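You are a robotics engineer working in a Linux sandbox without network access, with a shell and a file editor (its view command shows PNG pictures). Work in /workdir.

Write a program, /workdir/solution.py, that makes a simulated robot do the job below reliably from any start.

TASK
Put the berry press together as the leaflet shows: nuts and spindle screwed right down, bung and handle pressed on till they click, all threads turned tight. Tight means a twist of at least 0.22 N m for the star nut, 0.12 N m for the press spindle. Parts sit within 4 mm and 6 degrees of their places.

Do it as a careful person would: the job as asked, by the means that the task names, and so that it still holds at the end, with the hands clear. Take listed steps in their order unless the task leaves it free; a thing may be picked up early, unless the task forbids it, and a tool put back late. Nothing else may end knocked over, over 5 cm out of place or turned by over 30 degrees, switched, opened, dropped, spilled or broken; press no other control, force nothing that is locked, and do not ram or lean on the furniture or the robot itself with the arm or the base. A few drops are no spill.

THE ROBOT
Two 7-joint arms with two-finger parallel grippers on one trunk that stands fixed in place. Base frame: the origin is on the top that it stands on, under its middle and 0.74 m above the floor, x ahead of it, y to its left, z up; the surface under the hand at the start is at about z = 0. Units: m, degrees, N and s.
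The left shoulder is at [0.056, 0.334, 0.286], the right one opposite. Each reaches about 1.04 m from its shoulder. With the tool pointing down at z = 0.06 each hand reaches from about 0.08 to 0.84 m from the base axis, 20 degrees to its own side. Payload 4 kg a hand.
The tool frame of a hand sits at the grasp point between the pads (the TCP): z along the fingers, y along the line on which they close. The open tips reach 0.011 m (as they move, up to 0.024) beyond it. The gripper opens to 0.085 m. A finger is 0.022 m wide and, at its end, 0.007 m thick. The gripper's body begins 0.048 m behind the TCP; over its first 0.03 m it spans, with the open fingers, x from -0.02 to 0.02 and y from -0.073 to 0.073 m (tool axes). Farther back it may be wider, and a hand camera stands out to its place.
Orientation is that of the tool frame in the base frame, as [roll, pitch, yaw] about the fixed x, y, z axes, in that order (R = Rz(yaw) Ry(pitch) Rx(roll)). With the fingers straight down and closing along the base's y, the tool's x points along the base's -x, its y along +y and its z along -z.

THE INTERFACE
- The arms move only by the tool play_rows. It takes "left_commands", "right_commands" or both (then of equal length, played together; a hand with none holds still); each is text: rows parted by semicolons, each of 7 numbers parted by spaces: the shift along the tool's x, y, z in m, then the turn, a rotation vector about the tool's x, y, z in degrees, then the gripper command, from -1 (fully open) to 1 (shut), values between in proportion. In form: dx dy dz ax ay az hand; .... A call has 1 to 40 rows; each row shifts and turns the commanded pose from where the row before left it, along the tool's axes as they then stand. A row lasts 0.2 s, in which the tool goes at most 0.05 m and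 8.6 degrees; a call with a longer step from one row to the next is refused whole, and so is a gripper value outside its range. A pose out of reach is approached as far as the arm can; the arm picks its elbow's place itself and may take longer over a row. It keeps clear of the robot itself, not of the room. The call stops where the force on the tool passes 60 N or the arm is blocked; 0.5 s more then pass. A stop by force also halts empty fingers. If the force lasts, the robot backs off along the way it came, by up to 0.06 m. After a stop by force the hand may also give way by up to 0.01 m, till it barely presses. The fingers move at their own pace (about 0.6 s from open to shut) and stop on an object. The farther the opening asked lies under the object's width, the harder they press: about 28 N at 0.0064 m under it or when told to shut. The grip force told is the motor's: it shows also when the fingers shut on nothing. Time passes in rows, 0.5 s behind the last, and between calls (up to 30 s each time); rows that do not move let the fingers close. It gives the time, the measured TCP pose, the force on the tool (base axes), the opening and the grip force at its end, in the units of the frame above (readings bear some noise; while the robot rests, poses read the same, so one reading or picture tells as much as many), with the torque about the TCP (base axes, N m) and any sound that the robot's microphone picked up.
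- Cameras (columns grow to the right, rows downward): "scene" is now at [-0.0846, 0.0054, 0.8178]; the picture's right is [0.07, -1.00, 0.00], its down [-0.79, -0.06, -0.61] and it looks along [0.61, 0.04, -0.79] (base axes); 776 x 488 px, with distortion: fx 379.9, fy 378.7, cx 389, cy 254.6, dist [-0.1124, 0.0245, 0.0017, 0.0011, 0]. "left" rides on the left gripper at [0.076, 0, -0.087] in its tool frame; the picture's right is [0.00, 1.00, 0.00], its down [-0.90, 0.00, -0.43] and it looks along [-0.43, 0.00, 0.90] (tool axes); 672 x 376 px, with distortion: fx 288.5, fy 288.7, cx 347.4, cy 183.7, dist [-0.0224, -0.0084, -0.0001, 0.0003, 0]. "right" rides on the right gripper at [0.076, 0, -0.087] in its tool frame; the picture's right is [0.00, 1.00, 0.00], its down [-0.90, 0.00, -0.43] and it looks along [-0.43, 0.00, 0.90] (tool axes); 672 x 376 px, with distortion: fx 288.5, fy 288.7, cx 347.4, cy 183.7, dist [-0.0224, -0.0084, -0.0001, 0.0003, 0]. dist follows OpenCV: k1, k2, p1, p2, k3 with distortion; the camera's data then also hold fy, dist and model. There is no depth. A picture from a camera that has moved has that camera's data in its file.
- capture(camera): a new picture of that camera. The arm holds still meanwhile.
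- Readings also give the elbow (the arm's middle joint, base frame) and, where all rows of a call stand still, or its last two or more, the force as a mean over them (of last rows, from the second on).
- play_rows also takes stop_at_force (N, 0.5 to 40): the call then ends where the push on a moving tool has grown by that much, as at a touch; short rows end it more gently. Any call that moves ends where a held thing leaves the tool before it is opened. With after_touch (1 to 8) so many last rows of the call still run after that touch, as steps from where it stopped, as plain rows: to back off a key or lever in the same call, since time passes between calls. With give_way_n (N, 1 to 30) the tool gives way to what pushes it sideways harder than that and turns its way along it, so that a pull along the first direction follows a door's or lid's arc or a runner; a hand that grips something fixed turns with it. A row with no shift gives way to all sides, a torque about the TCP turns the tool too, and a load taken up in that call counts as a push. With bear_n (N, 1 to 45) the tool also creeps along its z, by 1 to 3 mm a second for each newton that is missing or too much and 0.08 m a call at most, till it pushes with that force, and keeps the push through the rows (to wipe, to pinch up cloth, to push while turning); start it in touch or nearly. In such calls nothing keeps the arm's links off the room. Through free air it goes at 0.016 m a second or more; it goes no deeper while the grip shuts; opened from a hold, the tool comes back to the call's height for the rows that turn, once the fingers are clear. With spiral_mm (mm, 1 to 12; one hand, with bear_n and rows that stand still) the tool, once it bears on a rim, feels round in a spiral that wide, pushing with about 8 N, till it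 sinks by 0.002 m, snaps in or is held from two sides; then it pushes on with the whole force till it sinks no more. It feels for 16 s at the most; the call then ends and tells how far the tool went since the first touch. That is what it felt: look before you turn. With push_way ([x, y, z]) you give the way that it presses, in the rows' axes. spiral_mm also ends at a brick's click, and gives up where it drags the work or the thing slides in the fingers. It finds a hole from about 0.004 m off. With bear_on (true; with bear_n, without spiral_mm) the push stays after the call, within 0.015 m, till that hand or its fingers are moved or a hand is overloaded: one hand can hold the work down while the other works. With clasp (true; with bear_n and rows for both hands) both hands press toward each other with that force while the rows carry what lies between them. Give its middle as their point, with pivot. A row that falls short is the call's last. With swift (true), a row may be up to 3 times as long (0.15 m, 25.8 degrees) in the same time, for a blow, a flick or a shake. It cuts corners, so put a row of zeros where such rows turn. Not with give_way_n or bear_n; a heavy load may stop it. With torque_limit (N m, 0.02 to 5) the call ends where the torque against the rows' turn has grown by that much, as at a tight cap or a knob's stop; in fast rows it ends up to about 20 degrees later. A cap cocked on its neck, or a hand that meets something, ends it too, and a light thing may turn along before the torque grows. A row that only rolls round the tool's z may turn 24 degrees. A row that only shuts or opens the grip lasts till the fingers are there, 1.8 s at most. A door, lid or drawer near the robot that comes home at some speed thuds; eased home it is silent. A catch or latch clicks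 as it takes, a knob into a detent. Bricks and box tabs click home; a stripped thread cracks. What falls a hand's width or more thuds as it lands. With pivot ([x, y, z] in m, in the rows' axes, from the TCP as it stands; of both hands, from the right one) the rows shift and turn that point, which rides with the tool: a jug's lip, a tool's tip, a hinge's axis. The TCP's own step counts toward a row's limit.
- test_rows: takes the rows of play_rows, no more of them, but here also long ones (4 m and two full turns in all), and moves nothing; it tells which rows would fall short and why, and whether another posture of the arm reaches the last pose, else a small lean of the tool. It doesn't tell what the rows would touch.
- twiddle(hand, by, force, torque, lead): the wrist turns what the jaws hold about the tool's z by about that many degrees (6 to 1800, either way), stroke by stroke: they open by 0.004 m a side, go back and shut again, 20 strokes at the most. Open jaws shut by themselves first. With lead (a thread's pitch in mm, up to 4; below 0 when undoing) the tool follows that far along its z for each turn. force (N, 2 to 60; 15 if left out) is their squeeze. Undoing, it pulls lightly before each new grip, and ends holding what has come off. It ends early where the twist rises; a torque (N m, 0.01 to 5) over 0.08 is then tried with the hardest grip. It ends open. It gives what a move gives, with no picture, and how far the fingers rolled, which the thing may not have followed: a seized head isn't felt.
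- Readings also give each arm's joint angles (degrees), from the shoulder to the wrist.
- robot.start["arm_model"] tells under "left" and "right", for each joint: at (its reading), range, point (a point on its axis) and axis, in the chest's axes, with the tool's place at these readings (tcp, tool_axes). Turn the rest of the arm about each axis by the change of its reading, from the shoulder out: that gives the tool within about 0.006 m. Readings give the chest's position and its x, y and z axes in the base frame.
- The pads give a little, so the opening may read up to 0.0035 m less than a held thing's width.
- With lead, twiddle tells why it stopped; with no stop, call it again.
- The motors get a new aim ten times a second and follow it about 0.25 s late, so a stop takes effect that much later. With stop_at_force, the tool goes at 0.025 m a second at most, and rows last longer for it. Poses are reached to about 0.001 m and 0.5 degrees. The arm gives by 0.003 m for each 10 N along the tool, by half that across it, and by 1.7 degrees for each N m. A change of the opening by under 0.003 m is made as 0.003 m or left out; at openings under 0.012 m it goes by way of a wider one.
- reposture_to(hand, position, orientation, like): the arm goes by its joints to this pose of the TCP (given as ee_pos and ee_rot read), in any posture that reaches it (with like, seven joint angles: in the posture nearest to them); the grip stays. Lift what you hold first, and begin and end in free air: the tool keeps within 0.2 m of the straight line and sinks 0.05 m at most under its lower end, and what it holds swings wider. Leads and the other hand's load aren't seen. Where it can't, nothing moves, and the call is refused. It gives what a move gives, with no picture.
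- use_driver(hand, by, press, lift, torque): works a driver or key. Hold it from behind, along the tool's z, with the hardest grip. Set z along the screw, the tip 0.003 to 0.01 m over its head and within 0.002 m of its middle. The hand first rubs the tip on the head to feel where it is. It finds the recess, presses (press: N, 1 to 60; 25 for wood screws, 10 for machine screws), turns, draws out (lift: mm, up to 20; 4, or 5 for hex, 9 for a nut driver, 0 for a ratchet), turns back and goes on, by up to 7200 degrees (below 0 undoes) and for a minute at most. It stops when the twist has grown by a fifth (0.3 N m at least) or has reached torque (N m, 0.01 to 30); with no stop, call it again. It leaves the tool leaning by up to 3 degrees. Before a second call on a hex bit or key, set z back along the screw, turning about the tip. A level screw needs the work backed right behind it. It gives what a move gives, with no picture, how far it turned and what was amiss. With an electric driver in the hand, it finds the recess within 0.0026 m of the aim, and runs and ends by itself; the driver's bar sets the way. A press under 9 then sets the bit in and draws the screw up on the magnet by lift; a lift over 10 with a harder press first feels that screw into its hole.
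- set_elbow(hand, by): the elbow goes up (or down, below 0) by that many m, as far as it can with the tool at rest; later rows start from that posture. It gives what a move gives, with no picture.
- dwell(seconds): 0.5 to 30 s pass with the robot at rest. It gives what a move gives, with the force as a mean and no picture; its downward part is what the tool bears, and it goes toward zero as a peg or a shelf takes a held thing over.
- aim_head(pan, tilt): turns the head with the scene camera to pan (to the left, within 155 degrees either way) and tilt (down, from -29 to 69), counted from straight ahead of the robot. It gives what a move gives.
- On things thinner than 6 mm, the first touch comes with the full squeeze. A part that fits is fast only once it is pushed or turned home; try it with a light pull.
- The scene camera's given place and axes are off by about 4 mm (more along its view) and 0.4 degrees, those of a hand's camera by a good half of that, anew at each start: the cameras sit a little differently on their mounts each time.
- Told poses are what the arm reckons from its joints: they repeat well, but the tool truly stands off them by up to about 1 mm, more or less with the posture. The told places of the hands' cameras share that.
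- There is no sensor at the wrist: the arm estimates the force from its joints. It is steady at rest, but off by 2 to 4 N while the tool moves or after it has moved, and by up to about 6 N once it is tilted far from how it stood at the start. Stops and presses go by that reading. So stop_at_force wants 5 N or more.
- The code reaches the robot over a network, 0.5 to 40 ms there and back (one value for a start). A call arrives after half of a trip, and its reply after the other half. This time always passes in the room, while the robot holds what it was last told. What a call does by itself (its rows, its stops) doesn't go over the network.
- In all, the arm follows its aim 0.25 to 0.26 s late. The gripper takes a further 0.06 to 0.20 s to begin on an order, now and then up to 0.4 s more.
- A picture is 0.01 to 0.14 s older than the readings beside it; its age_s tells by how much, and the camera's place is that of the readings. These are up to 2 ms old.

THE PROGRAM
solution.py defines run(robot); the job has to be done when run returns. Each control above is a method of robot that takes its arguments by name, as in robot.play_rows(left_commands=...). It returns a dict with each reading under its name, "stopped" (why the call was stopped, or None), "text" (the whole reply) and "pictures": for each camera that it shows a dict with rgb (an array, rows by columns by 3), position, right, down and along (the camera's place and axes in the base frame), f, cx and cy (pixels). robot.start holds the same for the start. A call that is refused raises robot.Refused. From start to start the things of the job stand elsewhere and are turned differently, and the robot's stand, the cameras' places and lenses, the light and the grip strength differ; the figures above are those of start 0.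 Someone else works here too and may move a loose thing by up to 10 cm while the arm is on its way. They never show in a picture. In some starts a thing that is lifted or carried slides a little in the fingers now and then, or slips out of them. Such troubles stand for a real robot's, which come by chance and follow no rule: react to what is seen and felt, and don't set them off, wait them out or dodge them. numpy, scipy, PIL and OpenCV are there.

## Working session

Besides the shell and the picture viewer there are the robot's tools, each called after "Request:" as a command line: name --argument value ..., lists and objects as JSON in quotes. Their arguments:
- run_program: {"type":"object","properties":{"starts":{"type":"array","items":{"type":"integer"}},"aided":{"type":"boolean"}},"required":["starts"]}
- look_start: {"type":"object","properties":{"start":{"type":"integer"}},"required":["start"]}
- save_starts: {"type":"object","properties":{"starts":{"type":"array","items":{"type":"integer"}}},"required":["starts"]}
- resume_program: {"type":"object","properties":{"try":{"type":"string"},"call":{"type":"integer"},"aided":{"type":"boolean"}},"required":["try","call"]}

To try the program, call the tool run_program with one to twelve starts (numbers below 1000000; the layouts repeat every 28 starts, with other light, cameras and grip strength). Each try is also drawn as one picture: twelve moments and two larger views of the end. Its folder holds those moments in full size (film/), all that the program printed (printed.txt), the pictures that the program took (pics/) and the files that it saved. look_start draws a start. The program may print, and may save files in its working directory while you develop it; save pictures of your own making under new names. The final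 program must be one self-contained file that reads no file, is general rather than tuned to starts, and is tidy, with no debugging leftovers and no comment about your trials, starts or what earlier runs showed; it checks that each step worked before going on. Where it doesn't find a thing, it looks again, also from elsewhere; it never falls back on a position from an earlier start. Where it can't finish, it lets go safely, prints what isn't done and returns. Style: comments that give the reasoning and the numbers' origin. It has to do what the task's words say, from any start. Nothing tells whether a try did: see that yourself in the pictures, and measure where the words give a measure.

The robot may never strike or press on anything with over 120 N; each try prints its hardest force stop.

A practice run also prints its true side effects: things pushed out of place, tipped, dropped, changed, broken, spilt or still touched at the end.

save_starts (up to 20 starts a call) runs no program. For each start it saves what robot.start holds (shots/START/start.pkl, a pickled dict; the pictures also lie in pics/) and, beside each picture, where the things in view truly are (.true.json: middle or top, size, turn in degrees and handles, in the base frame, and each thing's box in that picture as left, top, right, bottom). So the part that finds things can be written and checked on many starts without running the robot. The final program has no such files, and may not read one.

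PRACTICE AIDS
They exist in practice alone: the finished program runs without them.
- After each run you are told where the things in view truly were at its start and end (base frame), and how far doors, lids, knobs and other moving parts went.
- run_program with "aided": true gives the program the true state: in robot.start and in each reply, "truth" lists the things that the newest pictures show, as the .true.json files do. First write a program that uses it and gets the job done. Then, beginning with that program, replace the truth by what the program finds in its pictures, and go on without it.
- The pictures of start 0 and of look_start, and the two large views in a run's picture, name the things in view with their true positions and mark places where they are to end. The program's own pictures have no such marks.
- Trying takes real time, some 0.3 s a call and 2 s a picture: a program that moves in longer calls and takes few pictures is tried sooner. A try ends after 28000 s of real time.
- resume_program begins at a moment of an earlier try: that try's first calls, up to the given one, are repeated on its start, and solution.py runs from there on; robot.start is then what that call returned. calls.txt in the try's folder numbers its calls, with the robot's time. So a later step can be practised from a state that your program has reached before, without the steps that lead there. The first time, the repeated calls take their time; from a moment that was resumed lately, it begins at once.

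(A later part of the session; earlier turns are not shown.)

```bash
cd /workdir; mkdir -p dev; cat > dev/lib0.py <<'E'
import numpy as np, cv2, pickle, math
from scipy.spatial.transform import Rotation as Rot

def rpy2R(r): return Rot.from_euler('xyz', r, degrees=True).as_matrix()
def R2rpy(R): return [float(v) for v in Rot.from_matrix(R).as_euler('xyz', degrees=True)]
def Rz(a): return Rot.from_euler('z', a, degrees=True).as_matrix()
def Ry(a): return Rot.from_euler('y', a, degrees=True).as_matrix()
def Rx(a): return Rot.from_euler('x', a, degrees=True).as_matrix()
DOWN = np.diag([-1., 1., -1.])
def down(head, tilt=0.0):
    """camera looks toward heading; tilt>0 swings fingers toward heading"""
    return Rz(head) @ Ry(-tilt) @ DOWN
CAM = np.array([0.076, 0, -0.087])

class Bot:
    def __init__(s, robot):
        s.r = robot; s.last = robot.start; s.grip = {'left': -1., 'right': -1.}; s.n = 0
    def pose(s, h):
        return np.array(s.last[h + '_ee_pos'], float), rpy2R(s.last[h + '_ee_rot'])
    def do(s, name, **k):
        s.last = getattr(s.r, name)(**k)
        return s.last
    def rows(s, h, path, step=0.045, ang=8.0):
        p0, R0 = s.pose(h); out = []
        for p1, R1 in path:
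            p1 = np.asarray(p1, float)
            rv = Rot.from_matrix(R0.T @ R1).as_rotvec()
            n = max(1, math.ceil(np.linalg.norm(p1 - p0) / step), math.ceil(np.degrees(np.linalg.norm(rv)) / ang))
            R = R0
            for i in range(n):
                d = R.T @ (p1 - p0) / n
                out.append([*d, *np.degrees(rv / n), s.grip[h]])
                R = R @ Rot.from_rotvec(rv / n).as_matrix()
            p0, R0 = p1, R1
        return out
    @staticmethod
    def txt(rows): return '; '.join(' '.join('%.5f' % v for v in r) for r in rows)
    def play(s, h, rows, **k):
        for i in range(0, len(rows), 40):
            r = s.do('play_rows', **{h + '_commands': s.txt(rows[i:i + 40])}, **k)
            if r['stopped']: print('STOPPED', r['stopped']); break
        return r
    def move(s, h, p, R=None, step=0.045, ang=8.0, **k):
        if R is None: R = s.pose(h)[1]
        r = s.play(h, s.rows(h, [(p, R)], step, ang), **k)
        q, Q = s.pose(h)
        print('move', h, np.round(p, 4), 'err mm', np.round((q - p) * 1000, 1), 'deg %.2f' % np.degrees(Rot.from_matrix(Q.T @ R).magnitude()), 'F', r[h + '_force'], 'J', r[h + '_joint angles'], 't', r['clock'])
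        return r
    def gap(s, h, g):
        s.grip[h] = float(np.clip(1 - 2 * g / 0.085, -1, 1))
        r = s.play(h, [[0] * 6 + [s.grip[h]]])
        print('gap', h, g, r[h + '_finger_gap'], r[h + '_gripper_force'])
        return r
    def cap(s, c, name=None):
        r = s.r.capture(camera=c)
        pic = r['pictures'][c]
        if name:
            cv2.imwrite(name + '.png', pic['rgb'][:, :, ::-1])
            pickle.dump(dict(pic=pic, r={k: v for k, v in r.items() if k != 'pictures'}), open(name + '.pkl', 'wb'))
        return pic
    def camto(s, h, c, R):
        return s.move(h, np.array(c) - R @ CAM, R)
E
cat > dev/e1.py <<'E'
def run(robot):
    b = Bot(robot)
    r = b.move('left', [0.45, 0.45, 0.35], down(0))
    print(r['text']); print(r.keys(), r.get('pictures', {}).keys())
    b.move('right', [0.45, -0.05, 0.38], down(90))
    b.move('right', [0.45, -0.02, 0.38], down(191))
    n = np.array([np.cos(np.radians(11)), np.sin(np.radians(11)), 0]); t = np.array([-n[1], n[0], 0])
    c0 = np.array([0.215, -0.038, 0.135]); N = n * 0.866 + [0, 0, 0.5]; up = -n * 0.5 + [0, 0, 0.866]
    R = down(191, 34.5)
    b.camto('right', c0 + N * 0.27 + up * 0.04, R)
    r = b.r.capture(camera='right'); print(r['text']); print(r.keys())
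    b.cap('right', 'leaf0')
    k = 1
    for u in (0.10, 0.03):
        for w in (-0.1, 0.1):
            b.camto('right', c0 + N * 0.17 + up * u + t * w, R)
            b.cap('right', 'leaf%d' % k); k += 1
    b.cap('scene', 'sc')
E
cat dev/lib0.py dev/e1.py > solution.py
```

```text
(no output)
```

Request:
run_program --starts '[0]' --aided true

```text
start 0: the program ran to its end; ended at 9 s after 15 calls; force stops 0; side effects: none; picture: runs/003_start0/film.png
truly, at the start (base frame, m): berry press base middle [0.462, 0.033, 0.089], turned 97.0 degrees; drain plate middle [0.643, -0.177, 0.024], turned -88.0 degrees; press basket middle [0.682, -0.336, 0.052], turned -51.0 degrees; wooden ram middle [0.43, -0.251, 0.055], turned -146.0 degrees; press yoke middle [0.529, 0.319, 0.02], turned 97.0 degrees; spacer sleeve middle [0.436, 0.231, 0.075], turned 95.0 degrees; spacer sleeve middle [0.43, 0.3, 0.075], turned 95.0 degrees; star nut middle [0.635, 0.249, 0.02], turned 95.0 degrees; star nut middle [0.661, 0.322, 0.02], turned -131.0 degrees; press spindle middle [0.434, 0.421, 0.021], turned -64.0 degrees; press handle middle [0.554, 0.483, 0.021], turned -34.0 degrees; outlet bung middle [0.583, 0.365, 0.018], turned 51.0 degrees; berry press leaflet middle [0.202, -0.041, 0.133], turned 101.0 degrees; press fittings board middle [0.526, 0.349, 0.02], turned 95.0 degrees; press parts board middle [0.538, -0.266, 0.005], turned 96.0 degrees
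truly, at the end (base frame, m): berry press base middle [0.462, 0.033, 0.089], turned 97.0 degrees; drain plate middle [0.643, -0.177, 0.024], turned -88.0 degrees; press basket middle [0.682, -0.336, 0.052], turned -51.0 degrees; wooden ram middle [0.43, -0.251, 0.055], turned -146.0 degrees; press yoke middle [0.529, 0.319, 0.02], turned 97.0 degrees; spacer sleeve middle [0.436, 0.231, 0.075], turned 95.0 degrees; spacer sleeve middle [0.43, 0.3, 0.075], turned 95.0 degrees; star nut middle [0.635, 0.249, 0.02], turned 95.0 degrees; star nut middle [0.661, 0.322, 0.02], turned -131.0 degrees; press spindle middle [0.434, 0.421, 0.021], turned -64.0 degrees; press handle middle [0.554, 0.483, 0.021], turned -34.0 degrees; outlet bung middle [0.583, 0.365, 0.018], turned 51.0 degrees; berry press leaflet middle [0.202, -0.041, 0.133], turned 101.0 degrees; press fittings board middle [0.526, 0.349, 0.02], turned 95.0 degrees; press parts board middle [0.538, -0.266, 0.005], turned 96.0 degrees
truly, parts that move: citrus press lever turns from 80 (shut) to 0 (open) degrees: 80 at the start, 80 to 80 on the way, 80 at the end
move left [0.45 0.45 0.35] err mm [-0.4  0.4  0.1] deg 0.22 F [-0.5, 0.1, 1.1] J [-64.6, 35.5, -86.2, 81.9, 35.4, 94.3, 162.5] t 1.5
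clock: 1.5
left_ee_pos: [0.4496, 0.4504, 0.3501]
left_ee_rot: [-179.8, 0.0, 179.9]
left_force: [-0.5, 0.1, 1.1]
left_ft_torque: [0.08, -0.06, 0.04]
left_finger_gap: 0.0852
left_gripper_force: 0.1
left_joint angles: [-64.6, 35.5, -86.2, 81.9, 35.4, 94.3, 162.5]
left_elbow: [0.1519, 0.551, 0.6319]
right_ee_pos: [0.3692, -0.0724, 0.3424]
right_ee_rot: [179.9, 0.0, 179.9]
right_force: [0.1, 0.0, 0.0]
right_ft_torque: [0.01, 0.01, -0.01]
right_finger_gap: 0.0852
right_gripper_force: 0.0
right_joint angles: [29.2, 13.1, -13.4, 85.3, 3.0, 81.8, 137.2]
right_elbow: [0.1451, -0.2889, 0.6959]
left joints allow a turn about the tool's z of: [30.0, -360.0]
chest position: [-0.0001, -0.0001, 0.2857]
chest axes: [[1.0, 0.0001, 0.0], [-0.0001, 1.0, 0.0], [0.0, 0.0, 1.0]]
head pan, tilt: [4.1, 52.3]
dict_keys(['stopped', 'text', 'clock', 'left_ee_pos', 'left_ee_rot', 'left_force', 'left_ft_torque', 'left_finger_gap', 'left_gripper_force', 'left_joint angles', 'left_elbow', 'right_ee_pos', 'right_ee_rot', 'right_force', 'right_ft_torque', 'right_finger_gap', 'right_gripper_force', 'right_joint angles', 'right_elbow', "left joints allow a turn about the tool's z of", 'chest position', 'chest axes', 'head pan, tilt', 'truth', 'pictures']) dict_keys([])
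move right [ 0.45 -0.05  0.38] err mm [-12.3  -3.5  -6.7] deg 12.70 F [-0.6, 0.6, 1.0] J [2.7, 55.0, -108.1, 66.2, 61.5, 117.5, 175.4] t 4.7
move right [ 0.45 -0.02  0.38] err mm [-12.7 -33.1  -6.5] deg 113.70 F [-0.5, 0.5, 1.1] J [2.8, 55.0, -108.0, 66.2, 61.5, 117.5, 175.4] t 5.4
move right [ 0.315  -0.0186  0.276 ] err mm [120.  -33.7  95.6] deg 115.95 F [-1.2, 0.2, 0.6] J [2.3, 55.2, -108.6, 67.2, 61.3, 116.9, 175.7] t 6.1
taken
dict_keys(['stopped', 'text', 'taken', 'truth', 'pictures'])
move right [ 0.2197 -0.139   0.2779] err mm [211.9  84.8  91.8] deg 114.86 F [0.6, -0.4, -0.3] J [1.8, 56.2, -110.7, 68.7, 62.0, 117.3, 175.2] t 6.8
move right [0.1815 0.0574 0.2779] err mm [ 244.8 -109.9   89.6] deg 113.21 F [0.0, 1.2, 0.3] J [2.0, 57.1, -112.1, 69.5, 62.1, 117.6, 175.1] t 7.6
move right [ 0.254  -0.1323  0.2173] err mm [169.1  80.  147.9] deg 111.67 F [0.1, 1.1, -0.8] J [1.5, 57.5, -112.8, 70.8, 61.8, 117.0, 175.7] t 8.3
move right [0.2159 0.064  0.2173] err mm [ 202.3 -114.3  144.4] deg 109.97 F [-1.0, 0.3, -0.2] J [1.8, 58.9, -114.7, 71.8, 62.4, 117.6, 175.4] t 9.0
```

```bash
cd /workdir; sed -i 's/down(90))/down(-90))/' dev/e1.py; sed -i "s/    print(r\['text'\]); print(r.keys(), r.get('pictures', {}).keys())//" dev/e1.py; cat dev/lib0.py dev/e1.py > solution.py; ls runs/003_start0 runs/003_start0/*/ | head -50; cat runs/003_start0/calls.txt | cut -c1-200 | head
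```

```text
runs/003_start0:
calls.txt
film
film.png
leaf0.pkl
leaf0.png
leaf1.pkl
leaf1.png
leaf2.pkl
leaf2.png
leaf3.pkl
leaf3.png
leaf4.pkl
leaf4.png
pics
printed.txt
sc.pkl
sc.png
solution.py

runs/003_start0/film/:
00_0s.png
01_0s.png
02_5s.png
03_5s.png
04_5s.png
05_5s.png
06_9s.png
07_9s.png
08_9s.png
09_9s.png
10_9s.png
11_9s.png

runs/003_start0/pics/:
000_left.json
000_left.png
000_right.json
000_right.png
000_scene.json
000_scene.png
006_right.json
006_right.png
007_right.json
007_right.png
009_right.json
009_right.png
011_right.json
011_right.png
013_right.json
1 1.5 s play_rows
2 4.7 s play_rows
3 5.4 s play_rows
4 6.1 s play_rows
5 6.1 s capture
6 6.1 s capture
7 6.8 s play_rows
8 6.8 s capture
9 7.6 s play_rows
10 7.6 s capture
```

Request:
run_program --starts '[0]' --aided true

```text
start 0: the program ran to its end; ended at 16 s after 15 calls; force stops 0; side effects: none; picture: runs/004_start0/film.png
truly, at the start (base frame, m): berry press base middle [0.462, 0.033, 0.089], turned 97.0 degrees; drain plate middle [0.643, -0.177, 0.024], turned -88.0 degrees; press basket middle [0.682, -0.336, 0.052], turned -51.0 degrees; wooden ram middle [0.43, -0.251, 0.055], turned -146.0 degrees; press yoke middle [0.529, 0.319, 0.02], turned 97.0 degrees; spacer sleeve middle [0.436, 0.231, 0.075], turned 95.0 degrees; spacer sleeve middle [0.43, 0.3, 0.075], turned 95.0 degrees; star nut middle [0.635, 0.249, 0.02], turned 95.0 degrees; star nut middle [0.661, 0.322, 0.02], turned -131.0 degrees; press spindle middle [0.434, 0.421, 0.021], turned -64.0 degrees; press handle middle [0.554, 0.483, 0.021], turned -34.0 degrees; outlet bung middle [0.583, 0.365, 0.018], turned 51.0 degrees; berry press leaflet middle [0.202, -0.041, 0.133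], turned 101.0 degrees; press fittings board middle [0.526, 0.349, 0.02], turned 95.0 degrees; press parts board middle [0.538, -0.266, 0.005], turned 96.0 degrees
truly, at the end (base frame, m): berry press base middle [0.462, 0.033, 0.089], turned 97.0 degrees; drain plate middle [0.643, -0.177, 0.024], turned -88.0 degrees; press basket middle [0.682, -0.336, 0.052], turned -51.0 degrees; wooden ram middle [0.43, -0.251, 0.055], turned -146.0 degrees; press yoke middle [0.529, 0.319, 0.02], turned 97.0 degrees; spacer sleeve middle [0.436, 0.231, 0.075], turned 95.0 degrees; spacer sleeve middle [0.43, 0.3, 0.075], turned 95.0 degrees; star nut middle [0.635, 0.249, 0.02], turned 95.0 degrees; star nut middle [0.661, 0.322, 0.02], turned -131.0 degrees; press spindle middle [0.434, 0.421, 0.021], turned -64.0 degrees; press handle middle [0.554, 0.483, 0.021], turned -34.0 degrees; outlet bung middle [0.583, 0.365, 0.018], turned 51.0 degrees; berry press leaflet middle [0.202, -0.041, 0.133], turned 101.0 degrees; press fittings board middle [0.526, 0.349, 0.02], turned 95.0 degrees
truly, parts that move: citrus press lever turns from 80 (shut) to 0 (open) degrees: 80 at the start, 80 to 80 on the way, 80 at the end
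move left [0.45 0.45 0.35] err mm [-0.4  0.7  0.2] deg 0.22 F [-0.7, 0.4, 1.3] J [-64.6, 35.6, -86.2, 81.8, 35.4, 94.3, 162.5] t 1.5
move right [ 0.45 -0.05  0.38] err mm [-0.3  0.2 -1. ] deg 0.14 F [-2.3, 0.3, 0.2] J [36.5, 23.3, 1.7, 63.7, -0.7, 93.1, 55.0] t 4.4
move right [ 0.45 -0.02  0.38] err mm [0.6 0.  0.7] deg 0.22 F [-0.5, 0.4, 0.0] J [48.0, 26.2, 18.1, 59.7, -8.1, 95.1, -21.3] t 6.9
move right [ 0.315  -0.0186  0.276 ] err mm [-0.5 -0.2 -0.5] deg 0.26 F [-0.9, 0.4, 1.4] J [45.3, 36.2, 11.7, 71.7, -20.1, 104.7, -22.4] t 8.4
taken
dict_keys(['stopped', 'text', 'taken', 'truth', 'pictures'])
move right [ 0.2197 -0.139   0.2779] err mm [ 0.  -0.8  0.3] deg 0.14 F [-1.6, 1.2, 1.6] J [44.2, 17.3, 13.6, 102.3, -14.7, 93.8, -15.8] t 9.9
move right [0.1815 0.0574 0.2779] err mm [-0.7  1.1  0.5] deg 0.20 F [-0.8, 1.2, 1.9] J [60.0, 31.5, 8.0, 79.4, -26.0, 96.6, -37.8] t 11.5
move right [ 0.254  -0.1323  0.2173] err mm [-0.   0.6 -1.4] deg 0.14 F [-2.4, 0.7, 1.6] J [42.2, 26.2, 14.2, 102.1, -15.6, 86.4, -10.8] t 13.8
move right [0.2159 0.064  0.2173] err mm [ 0.6 -1.3  1.2] deg 0.14 F [-1.8, 1.6, 1.2] J [57.5, 37.9, 9.4, 79.7, -26.1, 91.8, -31.7] t 16.1
```

```bash
cd /workdir; python3 -c "
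import cv2,numpy as np
d='runs/004_start0/'
f=lambda n,s: cv2.resize(cv2.imread(d+n+'.png')[::-1,::-1],None,fx=s,fy=s,interpolation=cv2.INTER_CUBIC)
cv2.imwrite('tmp/a.png',f('leaf0',2.4))
cv2.imwrite('tmp/b.png',np.vstack([np.hstack([f('leaf1',1.4),f('leaf2',1.4)]),np.hstack([f('leaf3',1.4),f('leaf4',1.4)])]))
"
```

```text
(no output)
```

View /workdir/tmp/a.png

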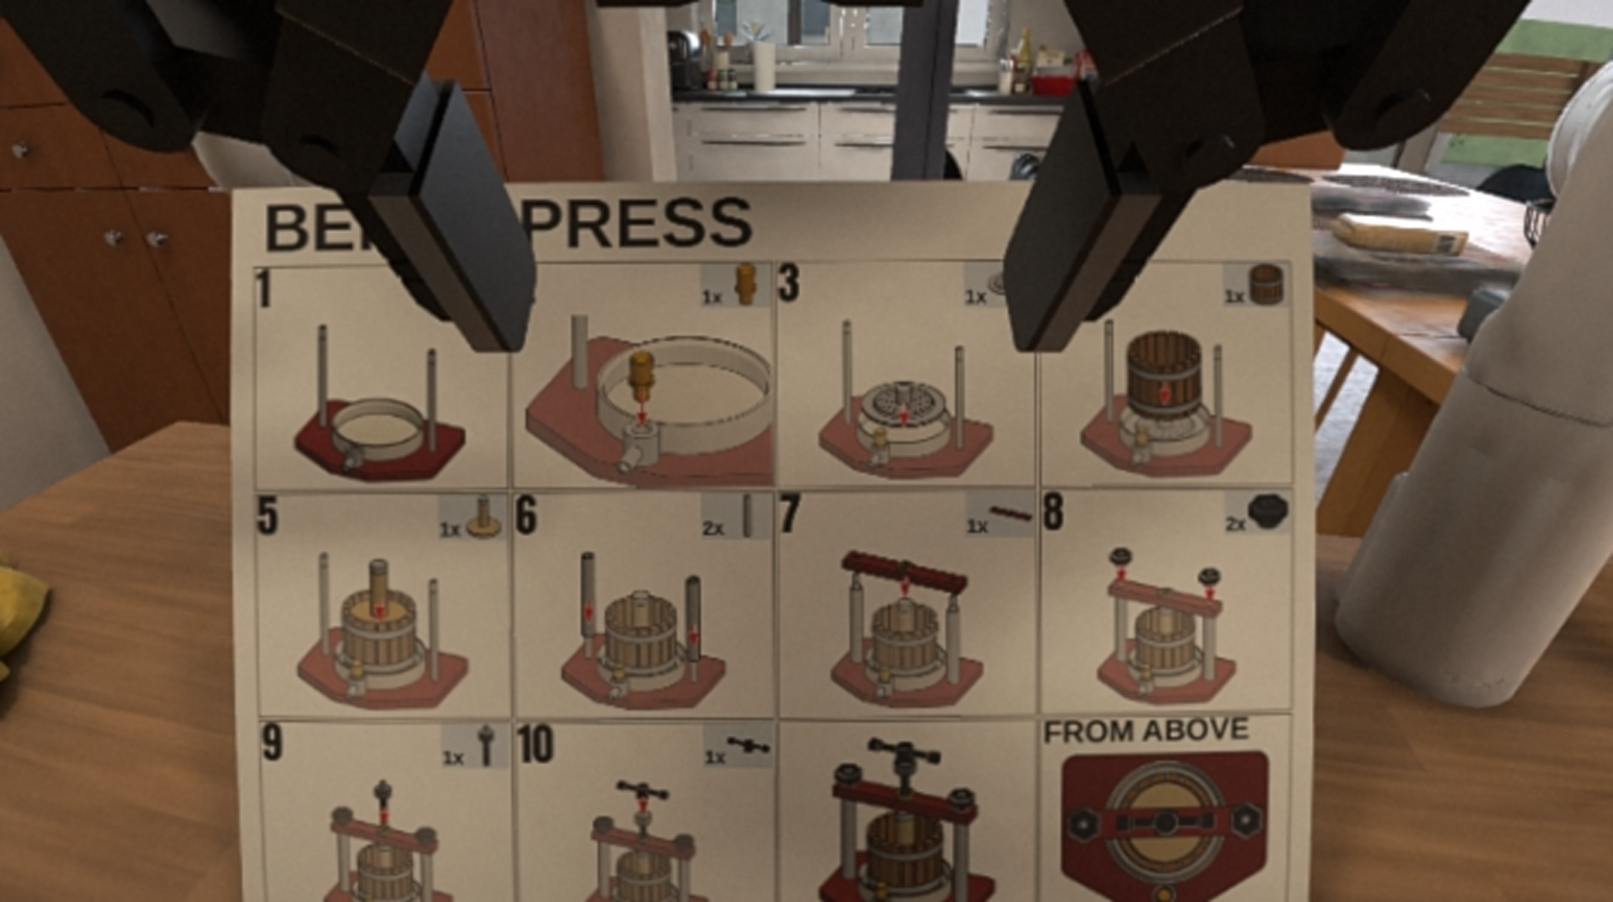

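View /workdir/tmp/b.png

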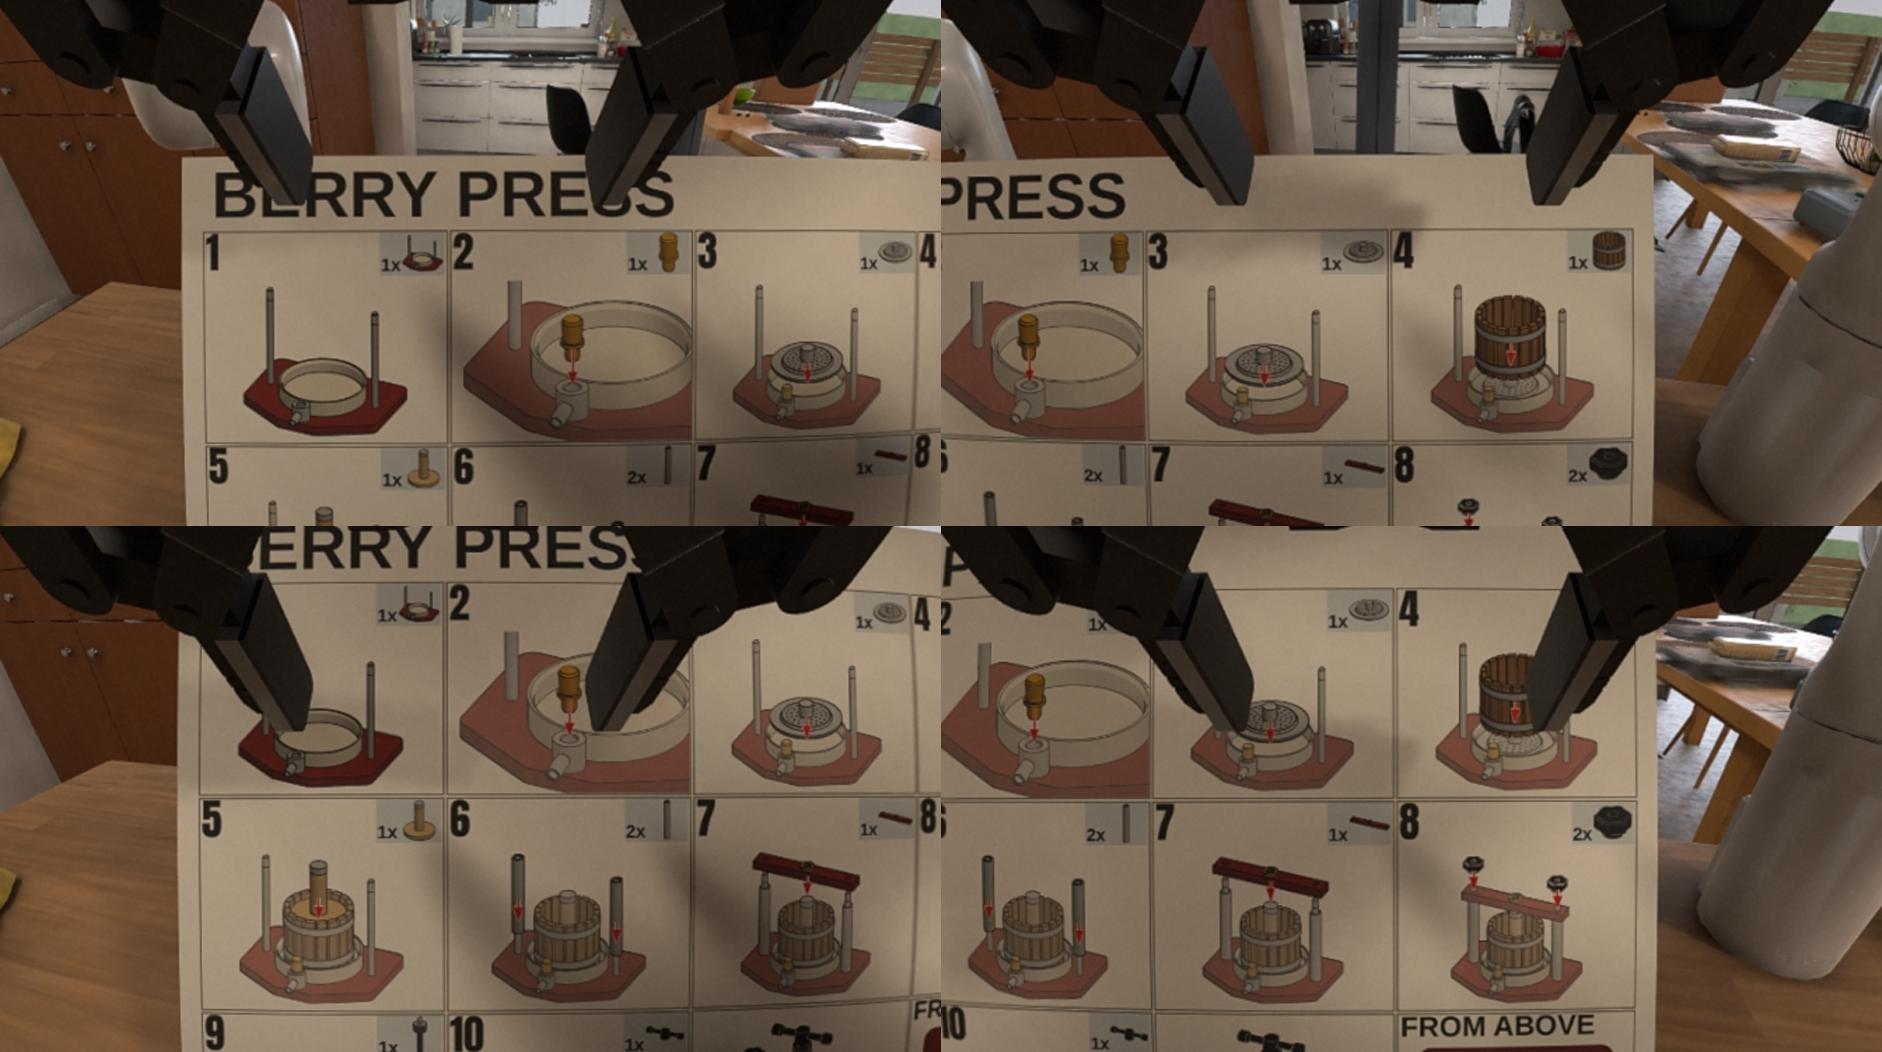

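```bash
cd /workdir; cat > dev/e2.py <<'E'
def run(robot):
    b = Bot(robot)
    b.move('left', [0.45, 0.45, 0.35], down(0))
    b.move('right', [0.45, -0.05, 0.38], down(-90))
    b.move('right', [0.45, -0.02, 0.38], down(191))
    n = np.array([np.cos(np.radians(11)), np.sin(np.radians(11)), 0]); t = np.array([-n[1], n[0], 0])
    c0 = np.array([0.215, -0.038, 0.135]); N = n * 0.866 + [0, 0, 0.5]; up = -n * 0.5 + [0, 0, 0.866]
    R = down(191, 14)
    look = R @ np.array([-0.43, 0, 0.9])
    tgt = c0 - up * 0.085
    b.camto('right', tgt - look * 0.25 - t * 0.1 + [0, 0, 0.05], R)
    for k, w in enumerate((-0.1, 0.1)):
        b.camto('right', tgt - look * 0.2 + t * w + [0, 0, 0.03], R)
        b.cap('right', 'leaf%d' % k)
    b.move('right', [0.35, 0.0, 0.35], down(191))
    b.move('right', [0.45, -0.1, 0.35], down(-90))
    b.move('right', [0.45, -0.1, 0.35], down(0))
    def view(h, name, tgt, d, head, tilt=0, off=0.02):
        R = down(head, tilt); look = R @ np.array([-0.43, 0, 0.9]); dn = R @ np.array([-0.9, 0, -0.43])
        b.camto(h, np.array(tgt) - look * d + dn * off, R); b.cap(h, name)
    view('right', 'plate', [0.643, -0.177, 0.02], 0.2, 0)
    view('right', 'basket', [0.682, -0.336, 0.08], 0.2, 0)
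    view('right', 'ram', [0.43, -0.251, 0.08], 0.2, -90)
    b.move('right', [0.45, -0.1, 0.3], down(-90))
    view('right', 'base', [0.462, 0.033, 0.1], 0.25, -90)
    view('right', 'outlet', [0.53, 0.04, 0.03], 0.17, -173)
    b.move('right', [0.5, 0.0, 0.3], down(-173))
    b.move('right', [0.45, -0.3, 0.3], down(-90))
    view('left', 'nut', [0.648, 0.29, 0.02], 0.17, 0)
    view('left', 'bung', [0.6, 0.375, 0.02], 0.16, 0)
    view('left', 'handle', [0.554, 0.483, 0.02], 0.16, 0)
    view('left', 'spindle', [0.434, 0.421, 0.02], 0.17, 0)
    view('left', 'spindle2', [0.434, 0.421, 0.02], 0.17, -90)
    b.move('left', [0.5, 0.4, 0.25], down(-90))
    view('left', 'sleeve', [0.433, 0.265, 0.14], 0.17, -90)
    view('left', 'yoke', [0.529, 0.319, 0.02], 0.18, -173)
E
cat dev/lib0.py dev/e2.py > solution.py
```

```text
(no output)
```

Request:
run_program --starts '[0]' --aided true

```text
start 0: the program ran to its end; ended at 52 s after 39 calls; force stops 0; side effects: none; picture: runs/005_start0/film.png
truly, at the start (base frame, m): berry press base middle [0.462, 0.033, 0.089], turned 97.0 degrees; drain plate middle [0.643, -0.177, 0.024], turned -88.0 degrees; press basket middle [0.682, -0.336, 0.052], turned -51.0 degrees; wooden ram middle [0.43, -0.251, 0.055], turned -146.0 degrees; press yoke middle [0.529, 0.319, 0.02], turned 97.0 degrees; spacer sleeve middle [0.436, 0.231, 0.075], turned 95.0 degrees; spacer sleeve middle [0.43, 0.3, 0.075], turned 95.0 degrees; star nut middle [0.635, 0.249, 0.02], turned 95.0 degrees; star nut middle [0.661, 0.322, 0.02], turned -131.0 degrees; press spindle middle [0.434, 0.421, 0.021], turned -64.0 degrees; press handle middle [0.554, 0.483, 0.021], turned -34.0 degrees; outlet bung middle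 [0.583, 0.365, 0.018], turned 51.0 degrees; berry press leaflet middle [0.202, -0.041, 0.133], turned 101.0 degrees; press fittings board middle [0.526, 0.349, 0.02], turned 95.0 degrees; press parts board middle [0.538, -0.266, 0.005], turned 96.0 degrees
truly, at the end (base frame, m): berry press base middle [0.462, 0.033, 0.089], turned 97.0 degrees; drain plate middle [0.643, -0.177, 0.024], turned -88.0 degrees; press basket middle [0.682, -0.336, 0.052], turned -51.0 degrees; wooden ram middle [0.43, -0.251, 0.055], turned -146.0 degrees; press yoke middle [0.529, 0.319, 0.02], turned 97.0 degrees; spacer sleeve middle [0.436, 0.231, 0.075], turned 95.0 degrees; spacer sleeve middle [0.43, 0.3, 0.075], turned 95.0 degrees; star nut middle [0.635, 0.249, 0.02], turned 95.0 degrees; star nut middle [0.661, 0.322, 0.02], turned -131.0 degrees; press spindle middle [0.434, 0.421, 0.021], turned -64.0 degrees; press handle middle [0.554, 0.483, 0.021], turned -34.0 degrees; outlet bung middle [0.583, 0.365, 0.018], turned 51.0 degrees; press fittings board middle [0.526, 0.349, 0.02], turned 95.0 degrees; press parts board middle [0.538, -0.266, 0.005], turned 96.0 degrees; berry press leaflet middle [0.202, -0.041, 0.133], turned 101.0 degrees; yellow t-shirt middle [0.279, -0.568, 0.032], its own corners (two of the hem, then the upper outer ends) [[0.275, -0.489, 0.001], [0.283, -0.561, 0.001], [0.181, -0.617, 0.001], [0.356, -0.513, 0.001]], the middle of its top edge [0.257, -0.652, 0.005], 21% lying open
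truly, parts that move: citrus press lever turns from 80 (shut) to 0 (open) degrees: 80 at the start, 80 to 80 on the way, 80 at the end
5 -0.1   0.35] err mm [-1.3  0.2  1.1] deg 0.36 F [-0.3, -0.4, 0.5] J [35.2, 18.9, 6.8, 75.4, -2.1, 85.6, 61.2] t 17.1
move right [ 0.45 -0.1   0.35] err mm [ 0.6  0.1 -0.7] deg 0.46 F [-1.5, 0.2, -0.4] J [24.3, 20.0, -8.9, 74.5, 2.9, 85.9, 147.5] t 20.0
move right [ 0.651  -0.177   0.1216] err mm [-1.  -1.5 -0.3] deg 0.37 F [1.2, 0.7, 0.8] J [11.5, 50.3, -5.9, 63.3, 4.7, 66.9, 162.7] t 21.9
move right [ 0.69   -0.336   0.1816] err mm [-0.5  0.1  0.7] deg 0.24 F [-0.5, -0.4, -0.1] J [-5.6, 50.6, -12.3, 51.8, 9.5, 78.3, 175.6] t 23.2
move right [ 0.43   -0.259   0.1816] err mm [-0.9  0.3 -0.3] deg 0.73 F [1.4, 0.5, 0.8] J [14.9, 17.7, 4.6, 110.8, -1.0, 51.2, 80.1] t 26.2
move right [ 0.45 -0.1   0.3 ] err mm [ 1.1 -0.7 -0.3] deg 0.22 F [-0.6, -0.4, 0.0] J [31.5, 20.3, 1.9, 82.8, -0.8, 76.8, 60.5] t 28.4
move right [0.462  0.0465 0.2466] err mm [-1.1 -0.2 -0.1] deg 0.41 F [-0.4, -0.6, 1.2] J [43.7, 35.7, 1.5, 67.4, -1.1, 77.3, 47.8] t 29.7
move right [0.5093 0.0375 0.1046] err mm [ 0.   0.9 -0. ] deg 0.33 F [0.9, -1.1, 1.0] J [48.8, 48.0, 19.0, 73.1, -16.2, 61.7, -20.8] t 32.5
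move right [0.5 0.  0.3] err mm [-1.1 -0.1 -0.3] deg 0.37 F [-0.4, -1.1, 0.5] J [48.0, 34.4, 22.2, 61.5, -12.1, 85.9, -21.4] t 34.7
move right [ 0.45 -0.3   0.3 ] err mm [-1.2  0.4 -1.1] deg 0.32 F [0.1, 0.0, -0.2] J [14.5, 12.0, 13.0, 94.7, -3.0, 73.6, 88.9] t 37.7
move left [0.6689 0.29   0.0946] err mm [0.9 1.7 0.5] deg 0.14 F [-1.3, -0.7, 1.3] J [-19.6, 65.2, -60.6, 63.7, 54.0, 77.6, 146.6] t 40.8
move left [0.6252 0.375  0.0856] err mm [-0.3 -1.6 -1. ] deg 0.10 F [-0.3, -0.2, 1.1] J [-32.1, 62.9, -62.0, 76.1, 55.5, 72.8, 148.2] t 42.6
move left [0.5792 0.483  0.0856] err mm [-0.4  0.5 -0.1] deg 0.14 F [-0.5, -0.1, 0.2] J [-46.8, 61.4, -63.6, 82.4, 56.4, 71.1, 157.0] t 43.9
move left [0.4549 0.421  0.0946] err mm [ 0.1 -0.7  1. ] deg 0.14 F [-0.9, 0.0, 0.2] J [-53.9, 51.0, -67.8, 110.0, 55.7, 60.6, 141.1] t 45.4
move left [0.434  0.4001 0.0946] err mm [6.8 5.9 0.5] deg 29.90 F [0.0, -0.2, 0.2] J [-49.0, 95.1, -117.8, 113.7, 83.5, 117.5, 175.1] t 49.0
move left [0.5  0.4  0.25] err mm [ -59.6    5.  -152. ] deg 29.40 F [0.4, -0.3, 0.6] J [-48.9, 94.7, -118.0, 113.6, 83.1, 117.5, 175.4] t 49.7
move left [0.433  0.2441 0.2146] err mm [  1.8  78.9 -59.2] deg 15.20 F [-0.4, 1.1, 0.4] J [-37.0, 86.7, -121.2, 111.9, 74.3, 117.4, 175.2] t 50.8
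move left [0.5125 0.317  0.1036] err mm [-77.8   5.5  51.4] deg 97.90 F [-0.1, -0.4, 0.9] J [-36.8, 86.6, -121.0, 111.9, 74.2, 117.4, 175.4] t 51.5
```

```bash
cd /workdir; cat > tmp/mont.py <<'E'
import cv2,numpy as np,sys
# usage: mont.py dir out cols scale crop(x0,y0,x1,y1 or -) names...
d,out,cols,s,crop=sys.argv[1],sys.argv[2],int(sys.argv[3]),float(sys.argv[4]),sys.argv[5]
ims=[]
for n in sys.argv[6:]:
    flip=n.endswith('!'); n=n.rstrip('!')
    im=cv2.imread(f'{d}/{n}.png')
    if crop!='-':
        x0,y0,x1,y1=map(int,crop.split(',')); im=im[y0:y1,x0:x1]
    if flip: im=im[::-1,::-1]
    im=cv2.resize(im,None,fx=s,fy=s,interpolation=cv2.INTER_CUBIC)
    cv2.putText(im,n[-28:],(4,14),0,0.5,(0,255,255),1)
    ims.append(im)
H=max(i.shape[0] for i in ims); W=max(i.shape[1] for i in ims)
ims=[cv2.copyMakeBorder(i,0,H-i.shape[0],0,W-i.shape[1],0) for i in ims]
while len(ims)%cols: ims.append(np.zeros_like(ims[0]))
cv2.imwrite(out,np.vstack([np.hstack(ims[i:i+cols]) for i in range(0,len(ims),cols)]))
E
python3 tmp/mont.py runs/005_start0 tmp/a.png 1 2 60,0,672,200 'leaf0!' 'leaf1!'
python3 tmp/mont.py runs/005_start0 tmp/b.png 3 1.8 180,0,520,280 plate basket ram base outlet nut
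python3 tmp/mont.py runs/005_start0 tmp/c.png 2 2.4 180,30,520,250 bung handle spindle spindle2
```

```text
(no output)
```

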